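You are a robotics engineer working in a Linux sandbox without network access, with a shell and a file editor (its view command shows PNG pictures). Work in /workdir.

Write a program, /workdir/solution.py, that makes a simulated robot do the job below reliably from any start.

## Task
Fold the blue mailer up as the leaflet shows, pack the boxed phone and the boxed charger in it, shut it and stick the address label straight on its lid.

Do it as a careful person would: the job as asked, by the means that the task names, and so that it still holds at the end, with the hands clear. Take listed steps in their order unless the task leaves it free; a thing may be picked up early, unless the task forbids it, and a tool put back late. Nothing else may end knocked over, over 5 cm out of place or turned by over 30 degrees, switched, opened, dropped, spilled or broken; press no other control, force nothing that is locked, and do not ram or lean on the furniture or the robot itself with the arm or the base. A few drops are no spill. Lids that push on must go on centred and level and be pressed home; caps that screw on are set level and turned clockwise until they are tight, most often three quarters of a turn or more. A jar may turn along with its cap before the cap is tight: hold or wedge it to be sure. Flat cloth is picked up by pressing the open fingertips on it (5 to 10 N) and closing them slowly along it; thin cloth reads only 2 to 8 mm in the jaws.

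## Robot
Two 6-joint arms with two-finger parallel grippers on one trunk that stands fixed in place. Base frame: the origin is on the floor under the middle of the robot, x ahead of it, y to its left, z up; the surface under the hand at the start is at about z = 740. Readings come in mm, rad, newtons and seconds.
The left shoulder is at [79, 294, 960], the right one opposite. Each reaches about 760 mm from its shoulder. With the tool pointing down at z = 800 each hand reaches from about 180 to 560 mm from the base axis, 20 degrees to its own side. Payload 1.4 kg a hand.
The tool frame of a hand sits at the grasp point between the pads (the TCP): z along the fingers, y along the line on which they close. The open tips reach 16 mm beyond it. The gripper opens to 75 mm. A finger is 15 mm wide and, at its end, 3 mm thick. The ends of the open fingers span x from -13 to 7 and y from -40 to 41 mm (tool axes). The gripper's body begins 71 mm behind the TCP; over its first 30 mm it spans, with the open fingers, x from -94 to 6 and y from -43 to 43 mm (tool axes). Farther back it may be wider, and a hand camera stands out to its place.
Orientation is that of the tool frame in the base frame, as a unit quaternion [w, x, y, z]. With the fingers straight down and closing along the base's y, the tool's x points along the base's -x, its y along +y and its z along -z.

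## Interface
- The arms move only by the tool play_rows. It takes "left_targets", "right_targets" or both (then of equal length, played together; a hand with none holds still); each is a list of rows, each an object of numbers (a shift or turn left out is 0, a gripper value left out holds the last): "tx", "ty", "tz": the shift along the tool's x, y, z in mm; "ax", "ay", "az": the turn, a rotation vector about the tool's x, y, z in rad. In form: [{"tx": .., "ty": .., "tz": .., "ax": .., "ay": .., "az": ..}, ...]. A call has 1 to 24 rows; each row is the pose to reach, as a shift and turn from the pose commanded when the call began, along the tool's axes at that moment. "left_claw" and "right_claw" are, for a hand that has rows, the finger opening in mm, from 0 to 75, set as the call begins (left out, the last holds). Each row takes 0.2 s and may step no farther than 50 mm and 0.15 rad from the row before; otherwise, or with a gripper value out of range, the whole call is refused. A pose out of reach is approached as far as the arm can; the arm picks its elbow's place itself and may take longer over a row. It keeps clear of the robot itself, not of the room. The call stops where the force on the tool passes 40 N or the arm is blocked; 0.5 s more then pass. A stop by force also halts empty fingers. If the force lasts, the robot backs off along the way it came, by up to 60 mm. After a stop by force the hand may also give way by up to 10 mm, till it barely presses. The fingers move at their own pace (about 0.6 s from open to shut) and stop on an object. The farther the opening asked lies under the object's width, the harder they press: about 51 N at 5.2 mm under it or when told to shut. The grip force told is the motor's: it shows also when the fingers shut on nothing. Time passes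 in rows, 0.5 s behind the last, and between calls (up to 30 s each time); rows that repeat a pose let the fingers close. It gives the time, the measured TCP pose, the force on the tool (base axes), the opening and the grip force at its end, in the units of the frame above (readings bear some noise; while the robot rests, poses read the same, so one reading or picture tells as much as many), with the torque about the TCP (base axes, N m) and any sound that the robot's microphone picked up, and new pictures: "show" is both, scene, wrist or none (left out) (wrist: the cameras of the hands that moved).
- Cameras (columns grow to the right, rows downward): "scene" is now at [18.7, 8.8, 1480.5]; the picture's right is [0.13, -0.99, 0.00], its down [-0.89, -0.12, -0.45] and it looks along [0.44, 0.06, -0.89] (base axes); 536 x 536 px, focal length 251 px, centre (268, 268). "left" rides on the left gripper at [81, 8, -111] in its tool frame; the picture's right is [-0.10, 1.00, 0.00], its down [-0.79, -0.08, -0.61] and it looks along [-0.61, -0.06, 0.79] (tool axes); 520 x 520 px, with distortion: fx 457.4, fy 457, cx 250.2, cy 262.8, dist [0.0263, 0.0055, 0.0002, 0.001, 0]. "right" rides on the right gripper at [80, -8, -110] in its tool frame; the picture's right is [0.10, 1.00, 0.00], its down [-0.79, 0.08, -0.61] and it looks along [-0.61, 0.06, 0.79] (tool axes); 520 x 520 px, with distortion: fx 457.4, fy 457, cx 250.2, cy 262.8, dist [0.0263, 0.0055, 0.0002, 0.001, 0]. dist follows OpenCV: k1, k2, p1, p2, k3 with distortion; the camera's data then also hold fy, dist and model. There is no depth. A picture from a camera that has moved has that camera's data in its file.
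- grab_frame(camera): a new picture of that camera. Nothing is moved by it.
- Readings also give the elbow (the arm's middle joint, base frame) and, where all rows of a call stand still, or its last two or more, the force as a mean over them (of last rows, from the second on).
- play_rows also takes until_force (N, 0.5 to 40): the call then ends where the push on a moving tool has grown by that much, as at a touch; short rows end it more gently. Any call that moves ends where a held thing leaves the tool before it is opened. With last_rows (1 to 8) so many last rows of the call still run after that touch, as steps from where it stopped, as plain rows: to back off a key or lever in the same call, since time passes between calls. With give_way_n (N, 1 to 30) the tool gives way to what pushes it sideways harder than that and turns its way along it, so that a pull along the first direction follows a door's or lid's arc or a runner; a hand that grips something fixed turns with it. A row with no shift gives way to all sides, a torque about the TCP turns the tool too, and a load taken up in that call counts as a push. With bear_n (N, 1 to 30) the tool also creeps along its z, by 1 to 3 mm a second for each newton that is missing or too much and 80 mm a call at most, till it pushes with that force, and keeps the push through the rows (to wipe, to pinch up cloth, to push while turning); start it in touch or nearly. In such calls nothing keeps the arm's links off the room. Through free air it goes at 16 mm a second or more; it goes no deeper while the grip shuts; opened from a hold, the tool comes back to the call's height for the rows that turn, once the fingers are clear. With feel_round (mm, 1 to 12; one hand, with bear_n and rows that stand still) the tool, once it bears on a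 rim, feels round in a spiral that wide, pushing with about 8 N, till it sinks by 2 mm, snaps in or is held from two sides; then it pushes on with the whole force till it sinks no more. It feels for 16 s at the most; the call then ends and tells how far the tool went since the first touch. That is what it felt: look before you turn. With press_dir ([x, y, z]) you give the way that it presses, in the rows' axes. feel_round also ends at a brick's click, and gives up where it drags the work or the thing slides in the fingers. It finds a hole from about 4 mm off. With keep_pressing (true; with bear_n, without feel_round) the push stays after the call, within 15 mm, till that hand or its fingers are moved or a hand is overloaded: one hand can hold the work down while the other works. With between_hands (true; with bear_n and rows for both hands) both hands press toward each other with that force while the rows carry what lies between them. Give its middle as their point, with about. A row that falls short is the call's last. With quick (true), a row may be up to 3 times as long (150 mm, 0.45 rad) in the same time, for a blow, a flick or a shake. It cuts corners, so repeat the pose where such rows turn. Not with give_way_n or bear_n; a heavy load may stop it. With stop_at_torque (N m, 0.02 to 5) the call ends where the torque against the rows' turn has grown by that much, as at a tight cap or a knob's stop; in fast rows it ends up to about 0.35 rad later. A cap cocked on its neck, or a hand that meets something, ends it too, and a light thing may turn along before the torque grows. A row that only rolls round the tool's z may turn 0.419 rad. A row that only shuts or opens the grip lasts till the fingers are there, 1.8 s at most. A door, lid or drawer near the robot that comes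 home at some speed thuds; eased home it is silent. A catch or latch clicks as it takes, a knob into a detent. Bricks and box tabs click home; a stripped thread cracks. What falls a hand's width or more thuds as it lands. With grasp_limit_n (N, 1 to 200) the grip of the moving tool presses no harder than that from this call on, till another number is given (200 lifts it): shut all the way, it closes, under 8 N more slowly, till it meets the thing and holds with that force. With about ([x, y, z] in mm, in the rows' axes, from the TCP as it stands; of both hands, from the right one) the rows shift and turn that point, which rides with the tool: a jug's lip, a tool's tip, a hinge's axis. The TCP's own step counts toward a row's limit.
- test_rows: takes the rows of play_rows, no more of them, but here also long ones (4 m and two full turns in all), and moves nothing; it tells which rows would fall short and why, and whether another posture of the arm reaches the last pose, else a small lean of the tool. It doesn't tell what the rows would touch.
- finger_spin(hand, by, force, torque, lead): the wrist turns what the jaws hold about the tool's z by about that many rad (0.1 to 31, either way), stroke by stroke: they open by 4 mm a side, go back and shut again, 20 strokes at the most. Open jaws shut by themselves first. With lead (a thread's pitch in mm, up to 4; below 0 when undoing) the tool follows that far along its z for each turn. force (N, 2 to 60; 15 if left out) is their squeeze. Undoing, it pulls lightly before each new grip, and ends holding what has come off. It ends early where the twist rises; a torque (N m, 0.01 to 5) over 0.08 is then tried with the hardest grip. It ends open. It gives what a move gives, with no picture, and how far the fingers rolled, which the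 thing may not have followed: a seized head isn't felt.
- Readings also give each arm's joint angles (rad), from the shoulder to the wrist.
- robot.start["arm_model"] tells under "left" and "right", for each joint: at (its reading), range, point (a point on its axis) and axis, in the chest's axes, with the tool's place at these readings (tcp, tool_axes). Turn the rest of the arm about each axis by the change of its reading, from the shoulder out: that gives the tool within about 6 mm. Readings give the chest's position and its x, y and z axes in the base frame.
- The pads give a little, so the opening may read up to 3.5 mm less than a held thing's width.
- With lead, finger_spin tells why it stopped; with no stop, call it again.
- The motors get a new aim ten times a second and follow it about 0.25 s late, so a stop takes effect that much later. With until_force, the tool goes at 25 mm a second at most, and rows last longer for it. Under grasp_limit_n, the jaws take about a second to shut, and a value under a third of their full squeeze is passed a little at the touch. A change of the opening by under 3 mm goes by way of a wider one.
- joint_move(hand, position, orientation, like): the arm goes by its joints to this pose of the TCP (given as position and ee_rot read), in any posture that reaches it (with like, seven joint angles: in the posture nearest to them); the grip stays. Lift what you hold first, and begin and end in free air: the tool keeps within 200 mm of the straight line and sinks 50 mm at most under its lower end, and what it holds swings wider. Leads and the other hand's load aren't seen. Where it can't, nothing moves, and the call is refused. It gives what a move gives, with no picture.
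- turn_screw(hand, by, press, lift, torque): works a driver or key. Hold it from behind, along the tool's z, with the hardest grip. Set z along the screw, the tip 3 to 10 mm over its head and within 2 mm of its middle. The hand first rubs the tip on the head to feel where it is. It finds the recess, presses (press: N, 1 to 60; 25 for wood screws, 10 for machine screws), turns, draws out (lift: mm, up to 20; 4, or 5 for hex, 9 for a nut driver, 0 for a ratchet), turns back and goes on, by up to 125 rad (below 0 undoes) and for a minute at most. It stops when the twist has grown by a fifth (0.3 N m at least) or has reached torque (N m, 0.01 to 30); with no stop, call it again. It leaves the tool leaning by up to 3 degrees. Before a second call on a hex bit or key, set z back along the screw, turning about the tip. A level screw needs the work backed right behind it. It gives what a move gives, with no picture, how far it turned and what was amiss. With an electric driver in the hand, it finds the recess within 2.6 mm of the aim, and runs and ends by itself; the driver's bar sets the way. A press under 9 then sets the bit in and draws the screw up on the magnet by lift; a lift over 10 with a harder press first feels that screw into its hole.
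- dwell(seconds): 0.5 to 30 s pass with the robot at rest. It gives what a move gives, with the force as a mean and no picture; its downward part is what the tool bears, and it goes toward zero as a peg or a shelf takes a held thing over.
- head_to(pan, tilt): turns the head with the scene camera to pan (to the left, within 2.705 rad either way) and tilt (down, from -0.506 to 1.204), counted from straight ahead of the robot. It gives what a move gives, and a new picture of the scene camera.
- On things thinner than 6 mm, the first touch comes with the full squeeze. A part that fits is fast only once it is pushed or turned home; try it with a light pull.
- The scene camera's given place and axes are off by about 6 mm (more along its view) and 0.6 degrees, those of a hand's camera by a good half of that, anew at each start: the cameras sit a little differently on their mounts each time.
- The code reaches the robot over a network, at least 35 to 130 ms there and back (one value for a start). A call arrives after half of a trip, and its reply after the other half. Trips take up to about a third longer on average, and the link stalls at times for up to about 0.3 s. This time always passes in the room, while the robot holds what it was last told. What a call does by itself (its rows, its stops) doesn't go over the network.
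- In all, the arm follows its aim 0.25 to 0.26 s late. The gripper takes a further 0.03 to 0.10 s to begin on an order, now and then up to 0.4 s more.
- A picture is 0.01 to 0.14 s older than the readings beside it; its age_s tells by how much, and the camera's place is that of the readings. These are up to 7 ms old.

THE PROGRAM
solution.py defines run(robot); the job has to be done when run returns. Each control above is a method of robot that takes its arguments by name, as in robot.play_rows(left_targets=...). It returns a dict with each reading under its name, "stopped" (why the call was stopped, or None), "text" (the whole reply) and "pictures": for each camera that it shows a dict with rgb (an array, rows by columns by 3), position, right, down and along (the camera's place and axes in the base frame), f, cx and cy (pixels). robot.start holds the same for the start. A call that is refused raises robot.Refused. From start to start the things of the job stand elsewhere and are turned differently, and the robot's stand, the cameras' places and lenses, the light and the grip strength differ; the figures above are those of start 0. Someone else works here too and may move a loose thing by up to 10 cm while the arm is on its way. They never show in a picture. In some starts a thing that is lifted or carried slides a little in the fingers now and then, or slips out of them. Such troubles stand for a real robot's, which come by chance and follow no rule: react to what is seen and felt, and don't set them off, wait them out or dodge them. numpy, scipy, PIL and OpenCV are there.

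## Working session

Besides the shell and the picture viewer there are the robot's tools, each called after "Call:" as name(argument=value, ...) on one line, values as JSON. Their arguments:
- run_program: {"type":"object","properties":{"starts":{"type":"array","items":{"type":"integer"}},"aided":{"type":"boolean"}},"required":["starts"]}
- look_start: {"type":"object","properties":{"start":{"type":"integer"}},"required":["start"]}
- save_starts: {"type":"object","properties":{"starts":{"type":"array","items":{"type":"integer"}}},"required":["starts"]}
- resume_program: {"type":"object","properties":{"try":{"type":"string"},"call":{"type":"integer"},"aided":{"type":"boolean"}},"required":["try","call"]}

Start 0 reads:
clock: 0.0
left_position: [348.2, 189.7, 956.3]
left_ee_rot: [0.004, 0.0, 1.0, 0.003]
left_contact_force: [0.2, 1.4, -1.3]
left_ft_torque: [-0.02, -0.02, 0.01]
left_width: 74.9
left_finger_force: 0.2
left_joint angles: [0.325, 0.295, 0.0, 1.578, 1.262, 1.58, 0.325]
left_elbow: [152.2, 267.1, 1213.2]
right_position: [296.4, -152.3, 1017.5]
right_ee_rot: [-0.001, -0.001, 1.0, 0.004]
right_contact_force: [0.3, -0.1, -0.9]
right_ft_torque: [-0.04, -0.02, 0.07]
right_width: 75.0
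right_finger_force: 0.2
right_joint angles: [0.482, 0.178, 0.0, 1.482, 1.478, 1.564, 0.478]
right_elbow: [118.1, -269.3, 1218.0]
chest position: [-0.1, -0.1, 960.0]
chest axes: [[1.0, 0.0, 0.0], [0.0, 1.0, 0.0], [0.0, 0.0, 1.0]]
head pan, tilt: [0.136, 1.107]
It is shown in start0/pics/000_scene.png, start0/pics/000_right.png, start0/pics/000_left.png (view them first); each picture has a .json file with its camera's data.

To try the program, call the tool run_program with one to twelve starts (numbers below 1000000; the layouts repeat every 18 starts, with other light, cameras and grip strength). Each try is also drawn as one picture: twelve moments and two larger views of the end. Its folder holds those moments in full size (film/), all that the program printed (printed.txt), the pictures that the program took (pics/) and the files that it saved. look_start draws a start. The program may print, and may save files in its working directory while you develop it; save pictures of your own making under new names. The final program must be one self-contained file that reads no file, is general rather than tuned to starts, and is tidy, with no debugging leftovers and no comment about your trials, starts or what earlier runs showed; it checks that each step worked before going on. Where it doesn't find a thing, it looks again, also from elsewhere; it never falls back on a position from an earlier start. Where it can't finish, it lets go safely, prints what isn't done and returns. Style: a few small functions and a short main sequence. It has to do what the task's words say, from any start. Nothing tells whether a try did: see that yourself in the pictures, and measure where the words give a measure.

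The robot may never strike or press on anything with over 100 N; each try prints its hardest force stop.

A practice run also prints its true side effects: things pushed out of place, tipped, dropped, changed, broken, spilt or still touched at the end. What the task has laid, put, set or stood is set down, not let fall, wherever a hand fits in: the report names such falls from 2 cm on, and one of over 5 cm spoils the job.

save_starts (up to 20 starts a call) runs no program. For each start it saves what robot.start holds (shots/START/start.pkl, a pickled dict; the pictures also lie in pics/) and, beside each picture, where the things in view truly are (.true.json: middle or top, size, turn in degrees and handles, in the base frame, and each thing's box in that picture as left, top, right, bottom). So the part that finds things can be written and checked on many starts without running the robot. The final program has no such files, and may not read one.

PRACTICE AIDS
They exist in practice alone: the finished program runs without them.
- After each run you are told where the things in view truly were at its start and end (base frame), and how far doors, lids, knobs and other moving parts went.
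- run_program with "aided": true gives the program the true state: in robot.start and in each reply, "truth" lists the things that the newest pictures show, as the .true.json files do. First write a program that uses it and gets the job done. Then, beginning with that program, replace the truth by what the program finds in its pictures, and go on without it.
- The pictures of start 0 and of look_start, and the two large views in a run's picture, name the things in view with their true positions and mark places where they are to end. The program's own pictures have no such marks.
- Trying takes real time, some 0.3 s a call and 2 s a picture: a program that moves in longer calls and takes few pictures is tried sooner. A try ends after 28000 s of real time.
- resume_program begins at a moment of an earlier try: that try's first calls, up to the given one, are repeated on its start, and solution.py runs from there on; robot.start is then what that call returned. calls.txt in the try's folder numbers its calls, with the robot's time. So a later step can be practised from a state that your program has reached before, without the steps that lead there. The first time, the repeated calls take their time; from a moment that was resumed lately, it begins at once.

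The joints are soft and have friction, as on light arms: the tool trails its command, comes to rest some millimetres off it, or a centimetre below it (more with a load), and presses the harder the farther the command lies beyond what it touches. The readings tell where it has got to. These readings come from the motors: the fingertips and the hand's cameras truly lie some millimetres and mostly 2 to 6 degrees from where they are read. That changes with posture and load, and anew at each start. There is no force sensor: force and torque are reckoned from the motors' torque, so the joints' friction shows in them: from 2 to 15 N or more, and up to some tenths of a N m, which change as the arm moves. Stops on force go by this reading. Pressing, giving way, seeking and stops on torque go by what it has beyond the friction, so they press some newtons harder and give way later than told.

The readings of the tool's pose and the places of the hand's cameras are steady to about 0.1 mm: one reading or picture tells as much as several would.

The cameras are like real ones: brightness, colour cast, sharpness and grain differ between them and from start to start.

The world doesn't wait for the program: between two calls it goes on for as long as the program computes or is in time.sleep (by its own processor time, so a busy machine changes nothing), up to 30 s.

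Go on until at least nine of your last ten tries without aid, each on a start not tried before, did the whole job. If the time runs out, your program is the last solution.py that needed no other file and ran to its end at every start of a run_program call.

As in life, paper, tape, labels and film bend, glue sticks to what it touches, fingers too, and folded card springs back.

```bash
cd /workdir; ls -laR . | head -50; cat start0/pics/*.json; nproc; free -g; python3 -c "import cv2, scipy, numpy; print(cv2.__version__, scipy.__version__, numpy.__version__)"; python3 --version; pip list 2>/dev/null
```

```text
.:
total 16
drwxr-xr-x  4 agent agent 4096 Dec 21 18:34 .
drwxr-xr-x 22 root  root  4096 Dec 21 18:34 ..
drwxr-xr-x  2 agent agent 4096 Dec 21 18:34 pics
drwxr-xr-x  3 agent agent 4096 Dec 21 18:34 start0

./pics:
total 8
drwxr-xr-x 2 agent agent 4096 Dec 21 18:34 .
drwxr-xr-x 4 agent agent 4096 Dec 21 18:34 ..

./start0:
total 12
drwxr-xr-x 3 agent agent 4096 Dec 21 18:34 .
drwxr-xr-x 4 agent agent 4096 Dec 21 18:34 ..
drwxr-xr-x 2 agent agent 4096 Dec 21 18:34 pics

./start0/pics:
total 980
drwxr-xr-x 2 agent agent   4096 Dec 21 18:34 .
drwxr-xr-x 3 agent agent   4096 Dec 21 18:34 ..
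-rw-r--r-- 1 agent agent    271 Jan  1  1970 000_left.json
-rw-r--r-- 1 agent agent 299636 Jan  1  1970 000_left.png
-rw-r--r-- 1 agent agent    272 Jan  1  1970 000_right.json
-rw-r--r-- 1 agent agent 318660 Jan  1  1970 000_right.png
-rw-r--r-- 1 agent agent    193 Jan  1  1970 000_scene.json
-rw-r--r-- 1 agent agent 359613 Jan  1  1970 000_scene.png
{"position": [266.2, 196.4, 1066.4], "right": [0.0971, 0.9953, 0.0072], "down": [0.7821, -0.0807, 0.618], "along": [0.6156, -0.0543, -0.7862], "f": 457.4, "cx": 250.2, "cy": 262.8, "fy": 457.0, "dist": [0.0263, 0.0055, 0.0002, 0.001, 0], "model": "radial", "age_s": 0.04}{"position": [216.6, -161.2, 1128.0], "right": [-0.1008, 0.9949, 0.0086], "down": [0.7882, 0.0745, 0.6108], "along": [0.607, 0.0684, -0.7917], "f": 457.4, "cx": 250.2, "cy": 262.8, "fy": 457.0, "dist": [0.0263, 0.0055, 0.0002, 0.001, 0], "model": "radial", "age_s": 0.039}{"position": [18.7, 8.8, 1480.5], "right": [0.1349, -0.9909, 0.0], "down": [-0.8857, -0.1206, -0.4483], "along": [0.4442, 0.0605, -0.8939], "f": 250.7, "cx": 268.0, "cy": 268.0, "age_s": 0.044}2
               total        used        free      shared  buff/cache   available
Mem:               3           0           3           0           0           3
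Swap:              0           0           0
4.12.0 1.16.1 2.3.5
Python 3.13.15
```

View /workdir/start0/pics/000_scene.png

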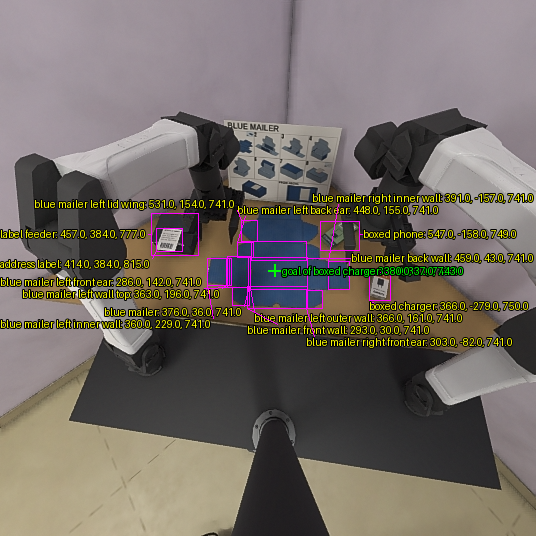

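View /workdir/start0/pics/000_right.png

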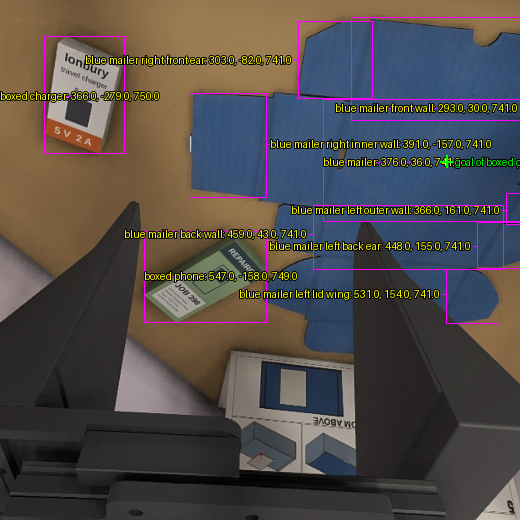

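View /workdir/start0/pics/000_left.png

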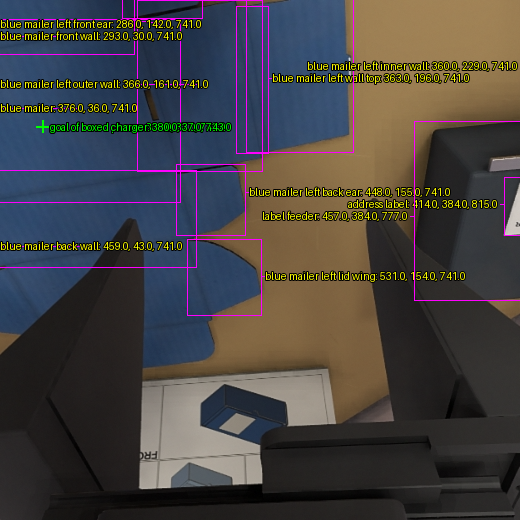

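Call:
save_starts(starts=[0,1,2,3,4,5,6,7,8,9,10,11,12,13,14,15,16,17])

```text
shots/0: start.pkl, pics/000_scene.true.json, pics/000_right.true.json, pics/000_left.true.json
shots/1: start.pkl, pics/000_scene.true.json, pics/000_right.true.json, pics/000_left.true.json
shots/2: start.pkl, pics/000_scene.true.json, pics/000_right.true.json, pics/000_left.true.json
shots/3: start.pkl, pics/000_scene.true.json, pics/000_right.true.json, pics/000_left.true.json
shots/4: start.pkl, pics/000_scene.true.json, pics/000_right.true.json, pics/000_left.true.json
shots/5: start.pkl, pics/000_scene.true.json, pics/000_right.true.json, pics/000_left.true.json
shots/6: start.pkl, pics/000_scene.true.json, pics/000_right.true.json, pics/000_left.true.json
shots/7: start.pkl, pics/000_scene.true.json, pics/000_right.true.json, pics/000_left.true.json
shots/8: start.pkl, pics/000_scene.true.json, pics/000_right.true.json, pics/000_left.true.json
shots/9: start.pkl, pics/000_scene.true.json, pics/000_right.true.json, pics/000_left.true.json
shots/10: start.pkl, pics/000_scene.true.json, pics/000_right.true.json, pics/000_left.true.json
shots/11: start.pkl, pics/000_scene.true.json, pics/000_right.true.json, pics/000_left.true.json
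shots/12: start.pkl, pics/000_scene.true.json, pics/000_right.true.json, pics/000_left.true.json
shots/13: start.pkl, pics/000_scene.true.json, pics/000_right.true.json, pics/000_left.true.json
shots/14: start.pkl, pics/000_scene.true.json, pics/000_right.true.json, pics/000_left.true.json
shots/15: start.pkl, pics/000_scene.true.json, pics/000_right.true.json, pics/000_left.true.json
shots/16: start.pkl, pics/000_scene.true.json, pics/000_right.true.json, pics/000_left.true.json
shots/17: start.pkl, pics/000_scene.true.json, pics/000_right.true.json, pics/000_left.true.json
```

```bash
cd /workdir; ls shots/0 shots/0/pics; cat shots/0/pics/000_scene.true.json; echo; python3 -c "
import pickle
s=pickle.load(open('shots/0/start.pkl','rb'))
for k,v in s.items():
    if k=='pictures':
        for c,p in v.items(): print(c,{a:(b.shape if a=='rgb' else b) for a,b in p.items()})
    else: print(k,':',v)
"
```

```text
shots/0:
pics
start.pkl

shots/0/pics:
000_left.json
000_left.png
000_left.true.json
000_right.json
000_right.png
000_right.true.json
000_scene.json
000_scene.png
000_scene.true.json
{"time_s": 0.0, "things": [{"name": "blue mailer", "centre": [376.0, 36.0, 741.0], "size": [186.0, 103.0, 3.0], "yaw": -86.0, "tilt": 0, "foot_top_z": [740.0, 743.0], "box": [248, 257, 307, 289]}, {"name": "boxed phone", "centre": [547.0, -158.0, 749.0], "size": [56.0, 128.0, 19.0], "yaw": 46.0, "tilt": 0, "foot_top_z": [740.0, 759.0], "box": [320, 221, 359, 250]}, {"name": "blue mailer inside", "top": [380.0, 37.0, 743.0], "size": [142.0, 76.0], "yaw": -86.0}, {"name": "boxed charger", "centre": [366.0, -279.0, 750.0], "size": [46.0, 78.0, 20.0], "yaw": 77.0, "tilt": 0, "foot_top_z": [740.0, 760.0], "box": [369, 272, 390, 300]}, {"name": "address label", "centre": [414.0, 384.0, 815.0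], "size": [60.0, 80.0, 0.0], "yaw": -90.0, "tilt": 0, "foot_top_z": [815.0, 816.0], "box": [156, 228, 182, 251]}, {"name": "blue mailer left wall top", "centre": [363.0, 196.0, 741.0], "moves": "turns", "axis": [1.0, 0.08, 0.0], "pivot": [363.0, 192.0, 741.0], "now": -0.0, "shut_open": [90.0, 0.0], "box": [226, 258, 231, 285]}, {"name": "blue mailer left outer wall", "centre": [366.0, 161.0, 741.0], "moves": "turns", "axis": [1.0, 0.08, 0.0], "pivot": [368.0, 129.0, 741.0], "now": -0.0, "shut_open": [90.0, 0.0], "box": [227, 256, 250, 287]}, {"name": "blue mailer left inner wall", "centre": [360.0, 229.0, 741.0], "handles": [[359.0, 253.0, 741.0]], "moves": "turns", "axis": [1.0, 0.08, 0.0], "pivot": [363.0, 199.0, 741.0], "now": -0.0, "shut_open": [90.0, 0.0], "box": [207, 258, 229, 285]}, {"name": "blue mailer left front ear", "centre": [286.0, 142.0, 741.0], "handles": [[288.0, 159.0, 741.0]], "moves": "turns", "axis": [1.0, 0.08, 0.0], "pivot": [285.0, 119.0, 741.0], "now": -0.0, "shut_open": [90.0, 0.0], "box": [232, 287, 249, 305]}, {"name": "blue mailer left back ear", "centre": [448.0, 155.0, 741.0], "handles": [[443.0, 171.0, 741.0]], "moves": "turns", "axis": [1.0, 0.08, 0.0], "pivot": [452.0, 132.0, 741.0], "now": 0.0, "shut_open": [90.0, 0.0], "box": [237, 242, 253, 257]}, {"name": "blue mailer front wall", "centre": [293.0, 30.0, 741.0], "moves": "turns", "axis": [-0.08, 1.0, 0.0], "pivot": [324.0, 32.0, 741.0], "now": 0.0, "shut_open": [90.0, 0.0], "box": [247, 286, 307, 308]}, {"name": "blue mailer right front ear", "centre": [303.0, -82.0, 741.0], "handles": [[308.0, -99.0, 741.0]], "moves": "turns", "axis": [-1.0, -0.08, 0.0], "pivot": [299.0, -60.0, 741.0], "now": -0.0, "shut_open": [90.0, 0.0], "box": [306, 290, 322, 308]}, {"name": "blue mailer back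 wall", "centre": [459.0, 43.0, 741.0], "moves": "turns", "axis": [0.08, -1.0, 0.0], "pivot": [427.0, 40.0, 741.0], "now": -0.0, "shut_open": [90.0, 0.0], "box": [251, 241, 306, 260]}, {"name": "blue mailer left lid wing", "centre": [531.0, 154.0, 741.0], "handles": [[539.0, 177.0, 741.0]], "moves": "turns", "axis": [1.0, 0.08, 0.0], "pivot": [532.0, 131.0, 741.0], "now": 0.0, "shut_open": [90.0, 0.0], "box": [241, 220, 257, 241]}, {"name": "label feeder", "centre": [457.0, 384.0, 777.0], "size": [120.0, 118.0, 75.0], "yaw": -90.0, "tilt": 0, "foot_top_z": [740.0, 815.0], "box": [151, 213, 198, 255]}, {"name": "blue mailer right inner wall", "centre": [391.0, -157.0, 741.0], "handles": [[393.0, -180.0, 741.0]], "moves": "turns", "axis": [-1.0, -0.08, 0.0], "pivot": [388.0, -126.0, 741.0], "now": -0.0, "shut_open": [90.0, 0.0], "box": [328, 261, 349, 289]}]}
stopped : None
text : clock: 0.0
left_position: [348.2, 189.7, 956.3]
left_ee_rot: [0.004, 0.0, 1.0, 0.003]
left_contact_force: [0.2, 1.4, -1.3]
left_ft_torque: [-0.02, -0.02, 0.01]
left_width: 74.9
left_finger_force: 0.2
left_joint angles: [0.325, 0.295, 0.0, 1.578, 1.262, 1.58, 0.325]
left_elbow: [152.2, 267.1, 1213.2]
right_position: [296.4, -152.3, 1017.5]
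right_ee_rot: [-0.001, -0.001, 1.0, 0.004]
right_contact_force: [0.3, -0.1, -0.9]
right_ft_torque: [-0.04, -0.02, 0.07]
right_width: 75.0
right_finger_force: 0.2
right_joint angles: [0.482, 0.178, 0.0, 1.482, 1.478, 1.564, 0.478]
right_elbow: [118.1, -269.3, 1218.0]
chest position: [-0.1, -0.1, 960.0]
chest axes: [[1.0, 0.0, 0.0], [0.0, 1.0, 0.0], [0.0, 0.0, 1.0]]
head pan, tilt: [0.136, 1.107]
clock : 0.0
left_position : [348.2, 189.7, 956.3]
left_ee_rot : [0.004, 0.0, 1.0, 0.003]
left_contact_force : [0.2, 1.4, -1.3]
left_ft_torque : [-0.02, -0.02, 0.01]
left_width : 74.9
left_finger_force : 0.2
left_joint angles : [0.325, 0.295, 0.0, 1.578, 1.262, 1.58, 0.325]
left_elbow : [152.2, 267.1, 1213.2]
right_position : [296.4, -152.3, 1017.5]
right_ee_rot : [-0.001, -0.001, 1.0, 0.004]
right_contact_force : [0.3, -0.1, -0.9]
right_ft_torque : [-0.04, -0.02, 0.07]
right_width : 75.0
right_finger_force : 0.2
right_joint angles : [0.482, 0.178, 0.0, 1.482, 1.478, 1.564, 0.478]
right_elbow : [118.1, -269.3, 1218.0]
chest position : [-0.1, -0.1, 960.0]
chest axes : [[1.0, 0.0, 0.0], [0.0, 1.0, 0.0], [0.0, 0.0, 1.0]]
head pan, tilt : [0.136, 1.107]
scene {'position': array([  18.7,    8.8, 1480.5]), 'right': array([ 0.1349, -0.9909,  0.    ]), 'down': array([-0.8857, -0.1206, -0.4483]), 'along': array([ 0.4442,  0.0605, -0.8939]), 'f': 250.7, 'cx': 268.0, 'cy': 268.0, 'age_s': 0.044, 'rgb': (536, 536, 3)}
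right {'position': array([ 216.6, -161.2, 1128. ]), 'right': array([-0.1008,  0.9949,  0.0086]), 'down': array([0.7882, 0.0745, 0.6108]), 'along': array([ 0.607 ,  0.0684, -0.7917]), 'f': 457.4, 'cx': 250.2, 'cy': 262.8, 'fy': 457.0, 'dist': array([0.0263, 0.0055, 0.0002, 0.001 , 0.    ]), 'model': 'radial', 'age_s': 0.039, 'rgb': (520, 520, 3)}
left {'position': array([ 266.2,  196.4, 1066.4]), 'right': array([0.0971, 0.9953, 0.0072]), 'down': array([ 0.7821, -0.0807,  0.618 ]), 'along': array([ 0.6156, -0.0543, -0.7862]), 'f': 457.4, 'cx': 250.2, 'cy': 262.8, 'fy': 457.0, 'dist': array([0.0263, 0.0055, 0.0002, 0.001 , 0.    ]), 'model': 'radial', 'age_s': 0.04, 'rgb': (520, 520, 3)}
arm_model : {'left': {'at': [0.32446, 0.29461, 0.0, 1.57813, 1.26205, 1.57917, 0.32411], 'range': [[-2.58309, 3.01942], [-1.53589, 2.05949], [0.0, 0.0], [0.03491, 3.05433], [-1.53589, 1.53589], [0.03491, 3.10669], [-2.05949, 2.05949]], 'point': [[60.0, 300.0, -40.9], [78.9, 293.6, 0.0], [78.9, 293.6, 0.0], [151.6, 269.2, 252.6], [390.2, 188.9, 237.1], [428.2, 176.2, 163.4], [391.0, 189.0, 127.8]], 'axis': [[0.0, 0.0, -1.0], [0.3188, 0.9478, 0.0], [0.0, 0.0, 0.0], [0.3188, 0.9478, 0.0], [0.3188, 0.9478, 0.0], [0.9478, -0.3188, 0.0069], [-0.0092, -0.0057, 0.9999]], 'slides': [False, False, False, False, False, False, False], 'tcp': [348.2, 189.7, -3.6], 'tool_axes': [[-1.0, 0.0004, -0.0092], [0.0004, 1.0, 0.0057], [0.0092, 0.0057, -0.9999]]}, 'right': {'at': [0.48101, 0.1782, 0.0, 1.48213, 1.47847, 1.56312, 0.47857], 'range': [[-2.58309, 3.01942], [-1.53589, 2.05949], [0.0, 0.0], [0.03491, 3.05433], [-1.53589, 1.53589], [0.03491, 3.10669], [-2.05949, 2.05949]], 'point': [[60.0, -300.0, -40.9], [77.7, -290.7, 0.0], [77.7, -290.7, 0.0], [119.2, -269.1, 259.8], [340.3, -153.7, 297.6], [375.5, -135.3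, 223.8], [340.4, -153.3, 188.3]], 'axis': [[0.0, 0.0, 1.0], [-0.4628, 0.8865, 0.0], [0.0, 0.0, 0.0], [-0.4628, 0.8865, 0.0], [-0.4628, 0.8865, 0.0], [-0.8865, -0.4627, -0.0027], [-0.0011, 0.008, -1.0]], 'slides': [False, False, False, False, False, False, False], 'tcp': [296.3, -152.4, 57.4], 'tool_axes': [[-1.0, -0.0025, 0.0011], [-0.0025, 1.0, 0.008], [-0.0011, 0.008, -1.0]]}}
```

```bash
cd /workdir; mkdir -p v; python3 -c "
import pickle, cv2, numpy as np, json
ims=[]
for i in range(18):
    s=pickle.load(open(f'shots/{i}/start.pkl','rb'))
    im=s['pictures']['scene']['rgb'][90:350,100:440][:,:,::-1].copy()
    im=cv2.resize(im,None,fx=1.5,fy=1.5,interpolation=cv2.INTER_CUBIC)
    cv2.putText(im,str(i),(5,25),0,0.9,(0,255,255),2)
    ims.append(im)
    T={}
    for c in ['scene','left','right']:
        for t in json.load(open(f'shots/{i}/pics/000_{c}.true.json'))['things']: T[t['name']]=t
    print(i, s['head pan, tilt'], s['left_position'], s['right_position'], s['chest position'])
    for n,t in T.items():
        if 'size' in t: print('    ',n,t.get('centre',t.get('top')),t['size'],t['yaw'],t.get('foot_top_z'))
cv2.imwrite('v/a.png',np.vstack([np.hstack(ims[i:i+3]) for i in (0,3,6)]))
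cv2.imwrite('v/b.png',np.vstack([np.hstack(ims[i:i+3]) for i in (9,12,15)]))
"
```

```text
0 [0.136, 1.107] [348.2, 189.7, 956.3] [296.4, -152.3, 1017.5] [-0.1, -0.1, 960.0]
     blue mailer [376.0, 36.0, 741.0] [186.0, 103.0, 3.0] -86.0 [740.0, 743.0]
     boxed phone [547.0, -158.0, 749.0] [56.0, 128.0, 19.0] 46.0 [740.0, 759.0]
     blue mailer inside [380.0, 37.0, 743.0] [142.0, 76.0] -86.0 None
     boxed charger [366.0, -279.0, 750.0] [46.0, 78.0, 20.0] 77.0 [740.0, 760.0]
     address label [414.0, 384.0, 815.0] [60.0, 80.0, 0.0] -90.0 [815.0, 816.0]
     label feeder [457.0, 384.0, 777.0] [120.0, 118.0, 75.0] -90.0 [740.0, 815.0]
1 [0.384, 1.03] [341.8, 342.7, 955.7] [271.3, 17.3, 955.7] [-0.2, 0.1, 960.0]
     blue mailer [463.0, 248.0, 741.0] [186.0, 103.0, 3.0] -98.0 [740.0, 743.0]
     boxed phone [478.0, -124.0, 749.0] [56.0, 128.0, 19.0] -39.0 [740.0, 759.0]
     blue mailer inside [467.0, 248.0, 743.0] [142.0, 76.0] -98.0 None
     boxed charger [563.0, 17.0, 750.0] [46.0, 78.0, 20.0] 147.0 [740.0, 760.0]
     address label [390.0, 582.0, 815.0] [60.0, 80.0, 0.0] -79.0 [815.0, 816.0]
2 [0.127, 1.051] [328.4, 218.1, 984.8] [318.8, -94.7, 955.7] [-0.0, -0.1, 960.0]
     blue mailer [428.0, 134.0, 742.0] [186.0, 103.0, 3.0] -73.0 [740.0, 743.0]
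     boxed phone [393.0, -251.0, 749.0] [56.0, 128.0, 19.0] -35.0 [740.0, 759.0]
     blue mailer inside [431.0, 135.0, 743.0] [142.0, 76.0] -73.0 None
     boxed charger [574.0, -226.0, 750.0] [46.0, 78.0, 20.0] -20.0 [740.0, 760.0]
     address label [444.0, 425.0, 815.0] [60.0, 80.0, 0.0] -80.0 [815.0, 816.0]
3 [0.005, 1.114] [312.3, 114.3, 955.8] [354.1, -173.8, 955.5] [-0.2, -0.2, 959.9]
     blue mailer [367.0, 50.0, 741.0] [186.0, 103.0, 3.0] -96.0 [740.0, 743.0]
     boxed phone [354.0, -320.0, 749.0] [56.0, 128.0, 19.0] 104.0 [740.0, 759.0]
     blue mailer inside [371.0, 50.0, 743.0] [142.0, 76.0] -96.0 None
     boxed charger [474.0, -181.0, 750.0] [46.0, 78.0, 20.0] -45.0 [740.0, 760.0]
     address label [468.0, 358.0, 815.0] [60.0, 80.0, 0.0] -101.0 [815.0, 816.0]
4 [0.066, 1.068] [307.3, 129.7, 955.9] [338.0, -205.6, 986.9] [-0.2, 0.2, 960.1]
     blue mailer [440.0, -14.0, 741.0] [186.0, 103.0, 3.0] -105.0 [740.0, 743.0]
     boxed phone [364.0, -302.0, 749.0] [56.0, 128.0, 19.0] 64.0 [740.0, 759.0]
     blue mailer inside [444.0, -15.0, 743.0] [142.0, 76.0] -105.0 None
     boxed charger [546.0, -330.0, 750.0] [46.0, 78.0, 20.0] -28.0 [740.0, 760.0]
     address label [462.0, 419.0, 815.0] [60.0, 80.0, 0.0] -104.0 [815.0, 816.0]
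5 [0.281, 1.107] [366.1, 240.6, 954.7] [268.0, -55.0, 1004.9] [-0.1, 0.0, 959.9]
     blue mailer [419.0, 102.0, 741.0] [186.0, 103.0, 3.0] -121.0 [740.0, 743.0]
     boxed phone [368.0, -188.0, 749.0] [56.0, 128.0, 19.0] 177.0 [740.0, 759.0]
     blue mailer inside [423.0, 100.0, 743.0] [142.0, 76.0] -121.0 None
     boxed charger [546.0, -204.0, 750.0] [46.0, 78.0, 20.0] 47.0 [740.0, 760.0]
     address label [375.0, 544.0, 815.0] [60.0, 80.0, 0.0] -94.0 [815.0, 816.0]
6 [0.175, 1.141] [309.4, 124.0, 956.3] [310.4, -120.6, 1002.1] [-0.0, 0.1, 960.1]
     blue mailer [364.0, 65.0, 741.0] [186.0, 103.0, 3.0] -57.0 [740.0, 743.0]
     boxed phone [240.0, -214.0, 749.0] [56.0, 128.0, 19.0] -38.0 [740.0, 759.0]
     blue mailer inside [367.0, 67.0, 743.0] [142.0, 76.0] -57.0 None
     boxed charger [351.0, -260.0, 750.0] [46.0, 78.0, 20.0] 174.0 [740.0, 760.0]
     address label [397.0, 407.0, 815.0] [60.0, 80.0, 0.0] -68.0 [815.0, 816.0]
7 [0.066, 1.091] [320.7, 90.5, 956.8] [295.3, -154.2, 988.0] [-0.0, 0.1, 959.9]
     blue mailer [420.0, 10.0, 741.0] [186.0, 103.0, 3.0] -79.0 [740.0, 743.0]
     boxed phone [402.0, -365.0, 749.0] [56.0, 128.0, 19.0] 33.0 [740.0, 759.0]
     blue mailer inside [424.0, 11.0, 743.0] [142.0, 76.0] -79.0 None
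     boxed charger [501.0, -314.0, 750.0] [46.0, 78.0, 20.0] -18.0 [740.0, 760.0]
     address label [353.0, 388.0, 815.0] [60.0, 80.0, 0.0] -109.0 [815.0, 816.0]
8 [0.215, 1.035] [354.7, 178.7, 956.0] [269.5, -50.2, 986.6] [-0.1, -0.1, 960.2]
     blue mailer [440.0, 92.0, 741.0] [186.0, 103.0, 3.0] -70.0 [740.0, 743.0]
     boxed phone [627.0, -104.0, 749.0] [56.0, 128.0, 19.0] -108.0 [740.0, 759.0]
     blue mailer inside [443.0, 93.0, 743.0] [142.0, 76.0] -70.0 None
     boxed charger [430.0, -237.0, 750.0] [46.0, 78.0, 20.0] 1.0 [740.0, 760.0]
     address label [416.0, 495.0, 815.0] [60.0, 80.0, 0.0] -69.0 [815.0, 816.0]
9 [-0.044, 1.103] [312.3, 106.3, 983.2] [359.3, -216.4, 955.9] [0.0, -0.0, 960.1]
     blue mailer [317.0, 37.0, 741.0] [186.0, 103.0, 3.0] -120.0 [740.0, 743.0]
     boxed phone [257.0, -281.0, 749.0] [56.0, 128.0, 19.0] -20.0 [740.0, 759.0]
     blue mailer inside [320.0, 35.0, 743.0] [142.0, 76.0] -120.0 None
     boxed charger [465.0, -353.0, 750.0] [46.0, 78.0, 20.0] 142.0 [740.0, 760.0]
     address label [405.0, 331.0, 815.0] [60.0, 80.0, 0.0] -70.0 [815.0, 816.0]
10 [0.007, 1.079] [318.6, 105.1, 955.6] [306.0, -136.3, 955.9] [0.2, 0.2, 959.8]
     blue mailer [416.0, 26.0, 741.0] [186.0, 103.0, 3.0] -72.0 [740.0, 743.0]
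     boxed phone [413.0, -379.0, 749.0] [56.0, 128.0, 19.0] -5.0 [740.0, 759.0]
     blue mailer inside [420.0, 27.0, 743.0] [142.0, 76.0] -72.0 None
     boxed charger [514.0, -248.0, 750.0] [46.0, 78.0, 20.0] -82.0 [740.0, 760.0]
     address label [425.0, 374.0, 815.0] [60.0, 80.0, 0.0] -102.0 [815.0, 816.0]
11 [0.152, 1.154] [303.6, 135.9, 1006.6] [320.9, -95.7, 955.5] [-0.1, -0.0, 960.1]
     blue mailer [371.0, 120.0, 741.0] [186.0, 103.0, 3.0] -117.0 [740.0, 743.0]
     boxed phone [282.0, -300.0, 749.0] [56.0, 128.0, 19.0] 60.0 [740.0, 759.0]
     blue mailer inside [374.0, 118.0, 743.0] [142.0, 76.0] -117.0 None
     boxed charger [437.0, -247.0, 750.0] [46.0, 78.0, 20.0] 45.0 [740.0, 760.0]
     address label [394.0, 444.0, 815.0] [60.0, 80.0, 0.0] -105.0 [815.0, 816.0]
12 [0.213, 1.162] [296.2, 149.9, 1024.8] [323.1, -79.7, 956.0] [0.1, 0.0, 960.0]
     blue mailer [390.0, 119.0, 741.0] [186.0, 103.0, 3.0] -62.0 [740.0, 743.0]
     boxed phone [291.0, -231.0, 749.0] [56.0, 128.0, 19.0] 127.0 [740.0, 759.0]
     blue mailer inside [393.0, 121.0, 743.0] [142.0, 76.0] -62.0 None
     boxed charger [499.0, -257.0, 750.0] [46.0, 78.0, 20.0] -146.0 [740.0, 760.0]
     address label [327.0, 424.0, 815.0] [60.0, 80.0, 0.0] -105.0 [815.0, 816.0]
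13 [0.136, 1.201] [353.4, 173.8, 955.3] [279.3, -441.6, 952.6] [-0.1, 0.1, 960.1]
     blue mailer [410.0, 77.0, 741.0] [186.0, 103.0, 3.0] -100.0 [740.0, 743.0]
     boxed phone [329.0, -210.0, 749.0] [56.0, 128.0, 19.0] 108.0 [740.0, 759.0]
     blue mailer inside [414.0, 76.0, 743.0] [142.0, 76.0] -100.0 None
     boxed charger [478.0, -219.0, 750.0] [46.0, 78.0, 20.0] -45.0 [740.0, 760.0]
     address label [366.0, 457.0, 815.0] [60.0, 80.0, 0.0] -85.0 [815.0, 816.0]
14 [0.098, 1.084] [306.4, 126.3, 955.6] [359.2, -167.1, 955.5] [-0.0, 0.1, 959.9]
     blue mailer [403.0, 11.0, 741.0] [186.0, 103.0, 3.0] -111.0 [740.0, 743.0]
     boxed phone [408.0, -277.0, 749.0] [56.0, 128.0, 19.0] -83.0 [740.0, 759.0]
     blue mailer inside [407.0, 10.0, 743.0] [142.0, 76.0] -111.0 None
     boxed charger [563.0, -248.0, 750.0] [46.0, 78.0, 20.0] -2.0 [740.0, 760.0]
     address label [356.0, 364.0, 815.0] [60.0, 80.0, 0.0] -72.0 [815.0, 816.0]
15 [0.063, 1.133] [355.8, 168.0, 955.7] [261.8, -74.8, 1017.2] [0.1, 0.0, 959.8]
     blue mailer [295.0, 89.0, 741.0] [186.0, 103.0, 3.0] -53.0 [740.0, 743.0]
     boxed phone [254.0, -272.0, 749.0] [56.0, 128.0, 19.0] 104.0 [740.0, 759.0]
     blue mailer inside [299.0, 92.0, 743.0] [142.0, 76.0] -53.0 None
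     boxed charger [449.0, -210.0, 750.0] [46.0, 78.0, 20.0] -104.0 [740.0, 760.0]
     address label [293.0, 396.0, 815.0] [60.0, 80.0, 0.0] -57.0 [815.0, 816.0]
16 [-0.014, 1.061] [312.9, 114.7, 955.8] [311.8, -124.1, 956.5] [0.1, -0.1, 960.0]
     blue mailer [413.0, 56.0, 741.0] [186.0, 103.0, 3.0] -54.0 [740.0, 743.0]
     boxed phone [326.0, -315.0, 749.0] [56.0, 128.0, 19.0] -23.0 [740.0, 759.0]
     blue mailer inside [416.0, 59.0, 743.0] [142.0, 76.0] -54.0 None
     boxed charger [474.0, -217.0, 750.0] [46.0, 78.0, 20.0] 163.0 [740.0, 760.0]
     address label [451.0, 334.0, 815.0] [60.0, 80.0, 0.0] -66.0 [815.0, 816.0]
17 [0.19, 1.11] [290.2, 168.5, 987.1] [264.9, -57.9, 987.2] [0.2, 0.1, 960.0]
     blue mailer [362.0, 111.0, 741.0] [186.0, 103.0, 3.0] -106.0 [740.0, 743.0]
     boxed phone [363.0, -242.0, 749.0] [56.0, 128.0, 19.0] -59.0 [740.0, 759.0]
     blue mailer inside [366.0, 110.0, 743.0] [142.0, 76.0] -106.0 None
     boxed charger [548.0, -146.0, 750.0] [46.0, 78.0, 20.0] 154.0 [740.0, 760.0]
     address label [393.0, 434.0, 815.0] [60.0, 80.0, 0.0] -82.0 [815.0, 816.0]
```

View /workdir/v/a.png

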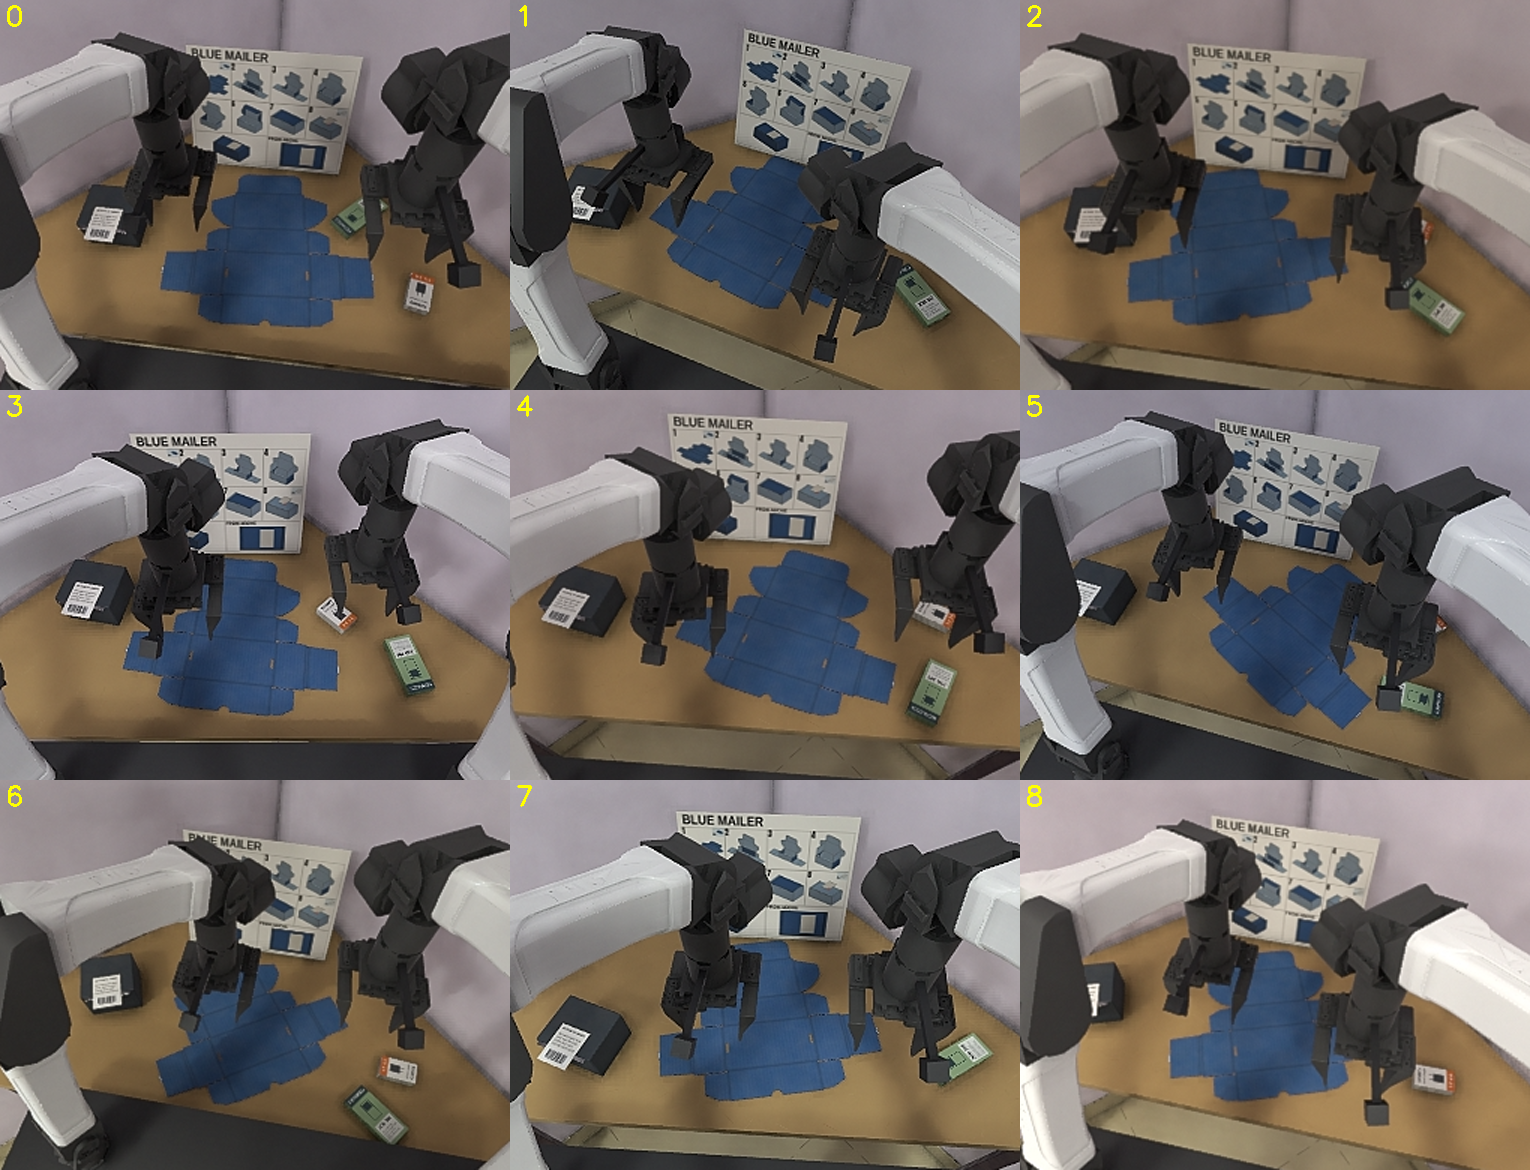

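View /workdir/v/b.png

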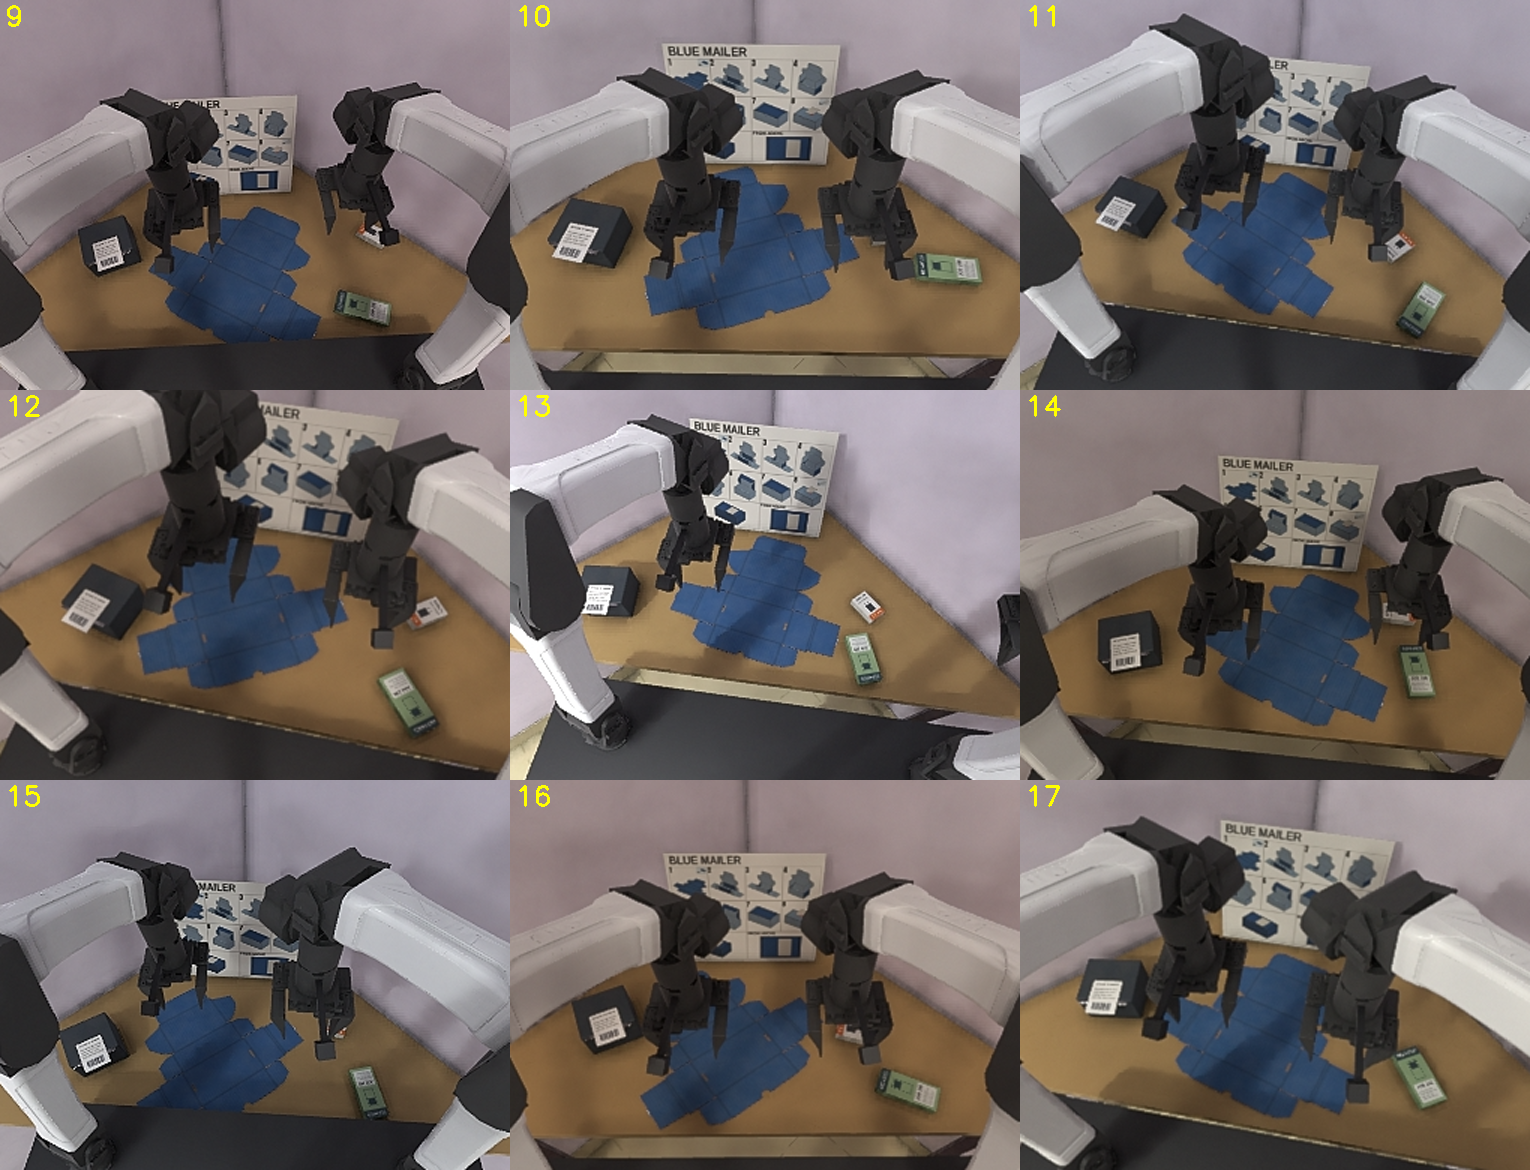

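```bash
cd /workdir; cat > solution.py <<'EOF'
import numpy as np, os, sys, time
from scipy.spatial.transform import Rotation as Rot

def pose(r, h):
    q = r[h + '_ee_rot']
    return np.array(r[h + '_position'], float), Rot.from_quat([q[1], q[2], q[3], q[0]]).as_matrix()

def rows(p0, R0, p1, R1, step=25, astep=0.1):
    d = R0.T @ (p1 - p0); a = Rot.from_matrix(R0.T @ R1).as_rotvec()
    n = int(max(1, np.ceil(np.linalg.norm(d) / step), np.ceil(np.linalg.norm(a) / astep)))
    return [dict(zip(['tx','ty','tz','ax','ay','az'], map(float, np.r_[d, a] * (i + 1) / n))) for i in range(n)]

def run(robot):
    print(os.getcwd(), os.listdir('.'), os.path.exists('/workdir/shots'), os.cpu_count())
    print([m for m in dir(robot) if not m.startswith('_')])
    print(robot.start.keys())
    DOWN = np.diag([-1., 1, -1])
    p, R = pose(robot.start, 'left')
    pr, Rr = pose(robot.start, 'right')
    p1 = np.array([300, -350, 1000.])
    r = robot.play_rows(right_targets=rows(pr, Rr, p1, DOWN))
    print(r['text'])
    for tgt, pitch in [([480, 120, 960.], 0.5), ([560, 110, 960], 0.6), ([560, 0, 960], 0.6), ([580, 110, 900], 0.6), ([580, 0, 900], 0.6), ([560, 60, 830], 0.6)]:
        R1 = Rot.from_rotvec([0, -pitch, 0]).as_matrix() @ DOWN
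        r = robot.play_rows(left_targets=rows(p, R, np.array(tgt, float), R1), show='wrist')
        p, R = np.array(tgt, float), R1
        print(tgt, r['text'])
    print(r.keys())
    print(r.get('truth'))
    r = robot.grab_frame(camera='scene')
    print(r['text'], r.keys())
    print(r.get('truth'))
EOF
```

```text
(no output)
```

Call:
run_program(starts=[0], aided=true)

```text
start 0: the program ran to its end; ended at 12 s after 8 calls; force stops 0; side effects: none; picture: runs/002_start0/film.png
truly, at the start (base frame, mm): blue mailer middle [376.0, 36.0, 741.0], turned -86.0 degrees; boxed phone middle [547.0, -158.0, 749.0], turned 46.0 degrees; blue mailer inside top [380.0, 37.0, 743.0], turned -86.0 degrees; boxed charger middle [366.0, -279.0, 750.0], turned 77.0 degrees; address label middle [414.0, 384.0, 815.0], turned -90.0 degrees; blue mailer left wall top middle [363.0, 196.0, 741.0], turned to -0.0 degrees (shut 90.0, open 0.0); blue mailer left outer wall middle [366.0, 161.0, 741.0], turned to -0.0 degrees (shut 90.0, open 0.0); blue mailer left inner wall middle [360.0, 229.0, 741.0], turned to -0.0 degrees (shut 90.0, open 0.0); blue mailer left front ear middle [286.0, 142.0, 741.0], turned to -0.0 degrees (shut 90.0, open 0.0); blue mailer left back ear middle [448.0, 155.0, 741.0], turned to 0.0 degrees (shut 90.0, open 0.0); blue mailer front wall middle [293.0, 30.0, 741.0], turned to 0.0 degrees (shut 90.0, open 0.0); blue mailer right front ear middle [303.0, -82.0, 741.0], turned to -0.0 degrees (shut 90.0, open 0.0); blue mailer back wall middle [459.0, 43.0, 741.0], turned to -0.0 degrees (shut 90.0, open 0.0); blue mailer left lid wing middle [531.0, 154.0, 741.0], turned to 0.0 degrees (shut 90.0, open 0.0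); label feeder middle [457.0, 384.0, 777.0], turned -90.0 degrees; blue mailer right inner wall middle [391.0, -157.0, 741.0], turned to -0.0 degrees (shut 90.0, open 0.0)
truly, at the end (base frame, mm): blue mailer middle [376.0, 36.0, 741.0], turned -86.0 degrees; boxed phone middle [547.0, -158.0, 749.0], turned 46.0 degrees; blue mailer inside top [380.0, 37.0, 743.0], turned -86.0 degrees; boxed charger middle [366.0, -279.0, 750.0], turned 77.0 degrees; blue mailer lid middle [540.0, 49.0, 741.0], turned to -0.0 degrees (shut 90.0, open 0.0); blue mailer tuck flap middle [617.0, 55.0, 741.0], turned to -0.0 degrees (shut 90.0, open 0.0); blue mailer left lid wing middle [531.0, 154.0, 741.0], turned to 0.0 degrees (shut 90.0, open 0.0); blue mailer back wall middle [459.0, 43.0, 741.0], turned to -0.0 degrees (shut 90.0, open 0.0); blue mailer left back ear middle [448.0, 155.0, 741.0], turned to 0.0 degrees (shut 90.0, open 0.0); blue mailer right lid wing middle [548.0, -56.0, 741.0], turned to 0.0 degrees (shut 90.0, open 0.0); mailer leaflet middle [732.0, 71.0, 865.0], turned -90.0 degrees; blue mailer right back ear middle [466.0, -70.0, 741.0], turned to 0.0 degrees (shut 90.0, open 0.0); blue mailer left outer wall middle [366.0, 161.0, 741.0], turned to -0.0 degrees (shut 90.0, open 0.0); blue mailer left wall top middle [363.0, 196.0, 741.0], turned to -0.0 degrees (shut 90.0, open 0.0); blue mailer right outer wall middle [385.0, -88.0, 741.0], turned to -0.0 degrees (shut 90.0, open 0.0); blue mailer left inner wall middle [360.0, 229.0, 741.0], turned to -0.0 degrees (shut 90.0, open 0.0)
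truly, parts that move: blue mailer left wall top turns from 90 (shut) to 0 (open) degrees: -0 at the start, -0 to -0 on the way, -0 at the end; blue mailer left outer wall turns from 90 (shut) to 0 (open) degrees: -0 at the start, -0 to -0 on the way, -0 at the end; blue mailer left inner wall turns from 90 (shut) to 0 (open) degrees: -0 at the start, -0 to -0 on the way, -0 at the end; blue mailer left front ear turns from 90 (shut) to 0 (open) degrees: -0 at the start, -0 to -0 on the way, -0 at the end; blue mailer left back ear turns from 90 (shut) to 0 (open) degrees: 0 at the start, 0 to 0 on the way, 0 at the end; blue mailer front wall turns from 90 (shut) to 0 (open) degrees: 0 at the start, 0 to 0 on the way, 0 at the end; blue mailer right front ear turns from 90 (shut) to 0 (open) degrees: -0 at the start, -0 to -0 on the way, -0 at the end; blue mailer back wall turns from 90 (shut) to 0 (open) degrees: -0 at the start, -0 to -0 on the way, -0 at the end
 750.0], 'size': [46.0, 78.0, 20.0], 'yaw': 77.0, 'tilt': 0, 'foot_top_z': [740.0, 760.0]}, {'name': 'blue mailer lid', 'centre': [540.0, 49.0, 741.0], 'moves': 'turns', 'axis': [0.08, -1.0, 0.0], 'pivot': [490.0, 45.0, 741.0], 'now': -0.0, 'shut_open': [90.0, 0.0]}, {'name': 'blue mailer tuck flap', 'centre': [617.0, 55.0, 741.0], 'handles': [[637.0, 57.0, 741.0]], 'moves': 'turns', 'axis': [0.08, -1.0, 0.0], 'pivot': [589.0, 53.0, 741.0], 'now': -0.0, 'shut_open': [90.0, 0.0]}, {'name': 'blue mailer left lid wing', 'centre': [531.0, 154.0, 741.0], 'handles': [[539.0, 177.0, 741.0]], 'moves': 'turns', 'axis': [1.0, 0.08, 0.0], 'pivot': [532.0, 131.0, 741.0], 'now': 0.0, 'shut_open': [90.0, 0.0]}, {'name': 'blue mailer back wall', 'centre': [459.0, 43.0, 741.0], 'moves': 'turns', 'axis': [0.08, -1.0, 0.0],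 'pivot': [427.0, 40.0, 741.0], 'now': -0.0, 'shut_open': [90.0, 0.0]}, {'name': 'blue mailer left back ear', 'centre': [448.0, 155.0, 741.0], 'handles': [[443.0, 171.0, 741.0]], 'moves': 'turns', 'axis': [1.0, 0.08, 0.0], 'pivot': [452.0, 132.0, 741.0], 'now': 0.0, 'shut_open': [90.0, 0.0]}, {'name': 'blue mailer right lid wing', 'centre': [548.0, -56.0, 741.0], 'handles': [[559.0, -78.0, 741.0]], 'moves': 'turns', 'axis': [-1.0, -0.08, 0.0], 'pivot': [544.0, -33.0, 741.0], 'now': 0.0, 'shut_open': [90.0, 0.0]}, {'name': 'mailer leaflet', 'centre': [732.0, 71.0, 865.0], 'size': [360.0, 132.0, 249.0], 'yaw': -90.0, 'tilt': 0, 'foot_top_z': [740.0, 989.0]}, {'name': 'blue mailer right back ear', 'centre': [466.0, -70.0, 741.0], 'handles': [[463.0, -87.0, 741.0]], 'moves': 'turns', 'axis': [-1.0, -0.08, 0.0], 'pivot': [466.0, -47.0, 741.0], 'now': 0.0, 'shut_open': [90.0, 0.0]}, {'name': 'blue mailer left outer wall', 'centre': [366.0, 161.0, 741.0], 'moves': 'turns', 'axis': [1.0, 0.08, 0.0], 'pivot': [368.0, 129.0, 741.0], 'now': -0.0, 'shut_open': [90.0, 0.0]}, {'name': 'blue mailer left wall top', 'centre': [363.0, 196.0, 741.0], 'moves': 'turns', 'axis': [1.0, 0.08, 0.0], 'pivot': [363.0, 192.0, 741.0], 'now': -0.0, 'shut_open': [90.0, 0.0]}, {'name': 'blue mailer right outer wall', 'centre': [385.0, -88.0, 741.0], 'moves': 'turns', 'axis': [-1.0, -0.08, 0.0], 'pivot': [383.0, -57.0, 741.0], 'now': -0.0, 'shut_open': [90.0, 0.0]}, {'name': 'blue mailer left inner wall', 'centre': [360.0, 229.0, 741.0], 'handles': [[359.0, 253.0, 741.0]], 'moves': 'turns', 'axis': [1.0, 0.08, 0.0], 'pivot': [363.0, 199.0, 741.0], 'now': -0.0, 'shut_open': [90.0, 0.0]}]
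```

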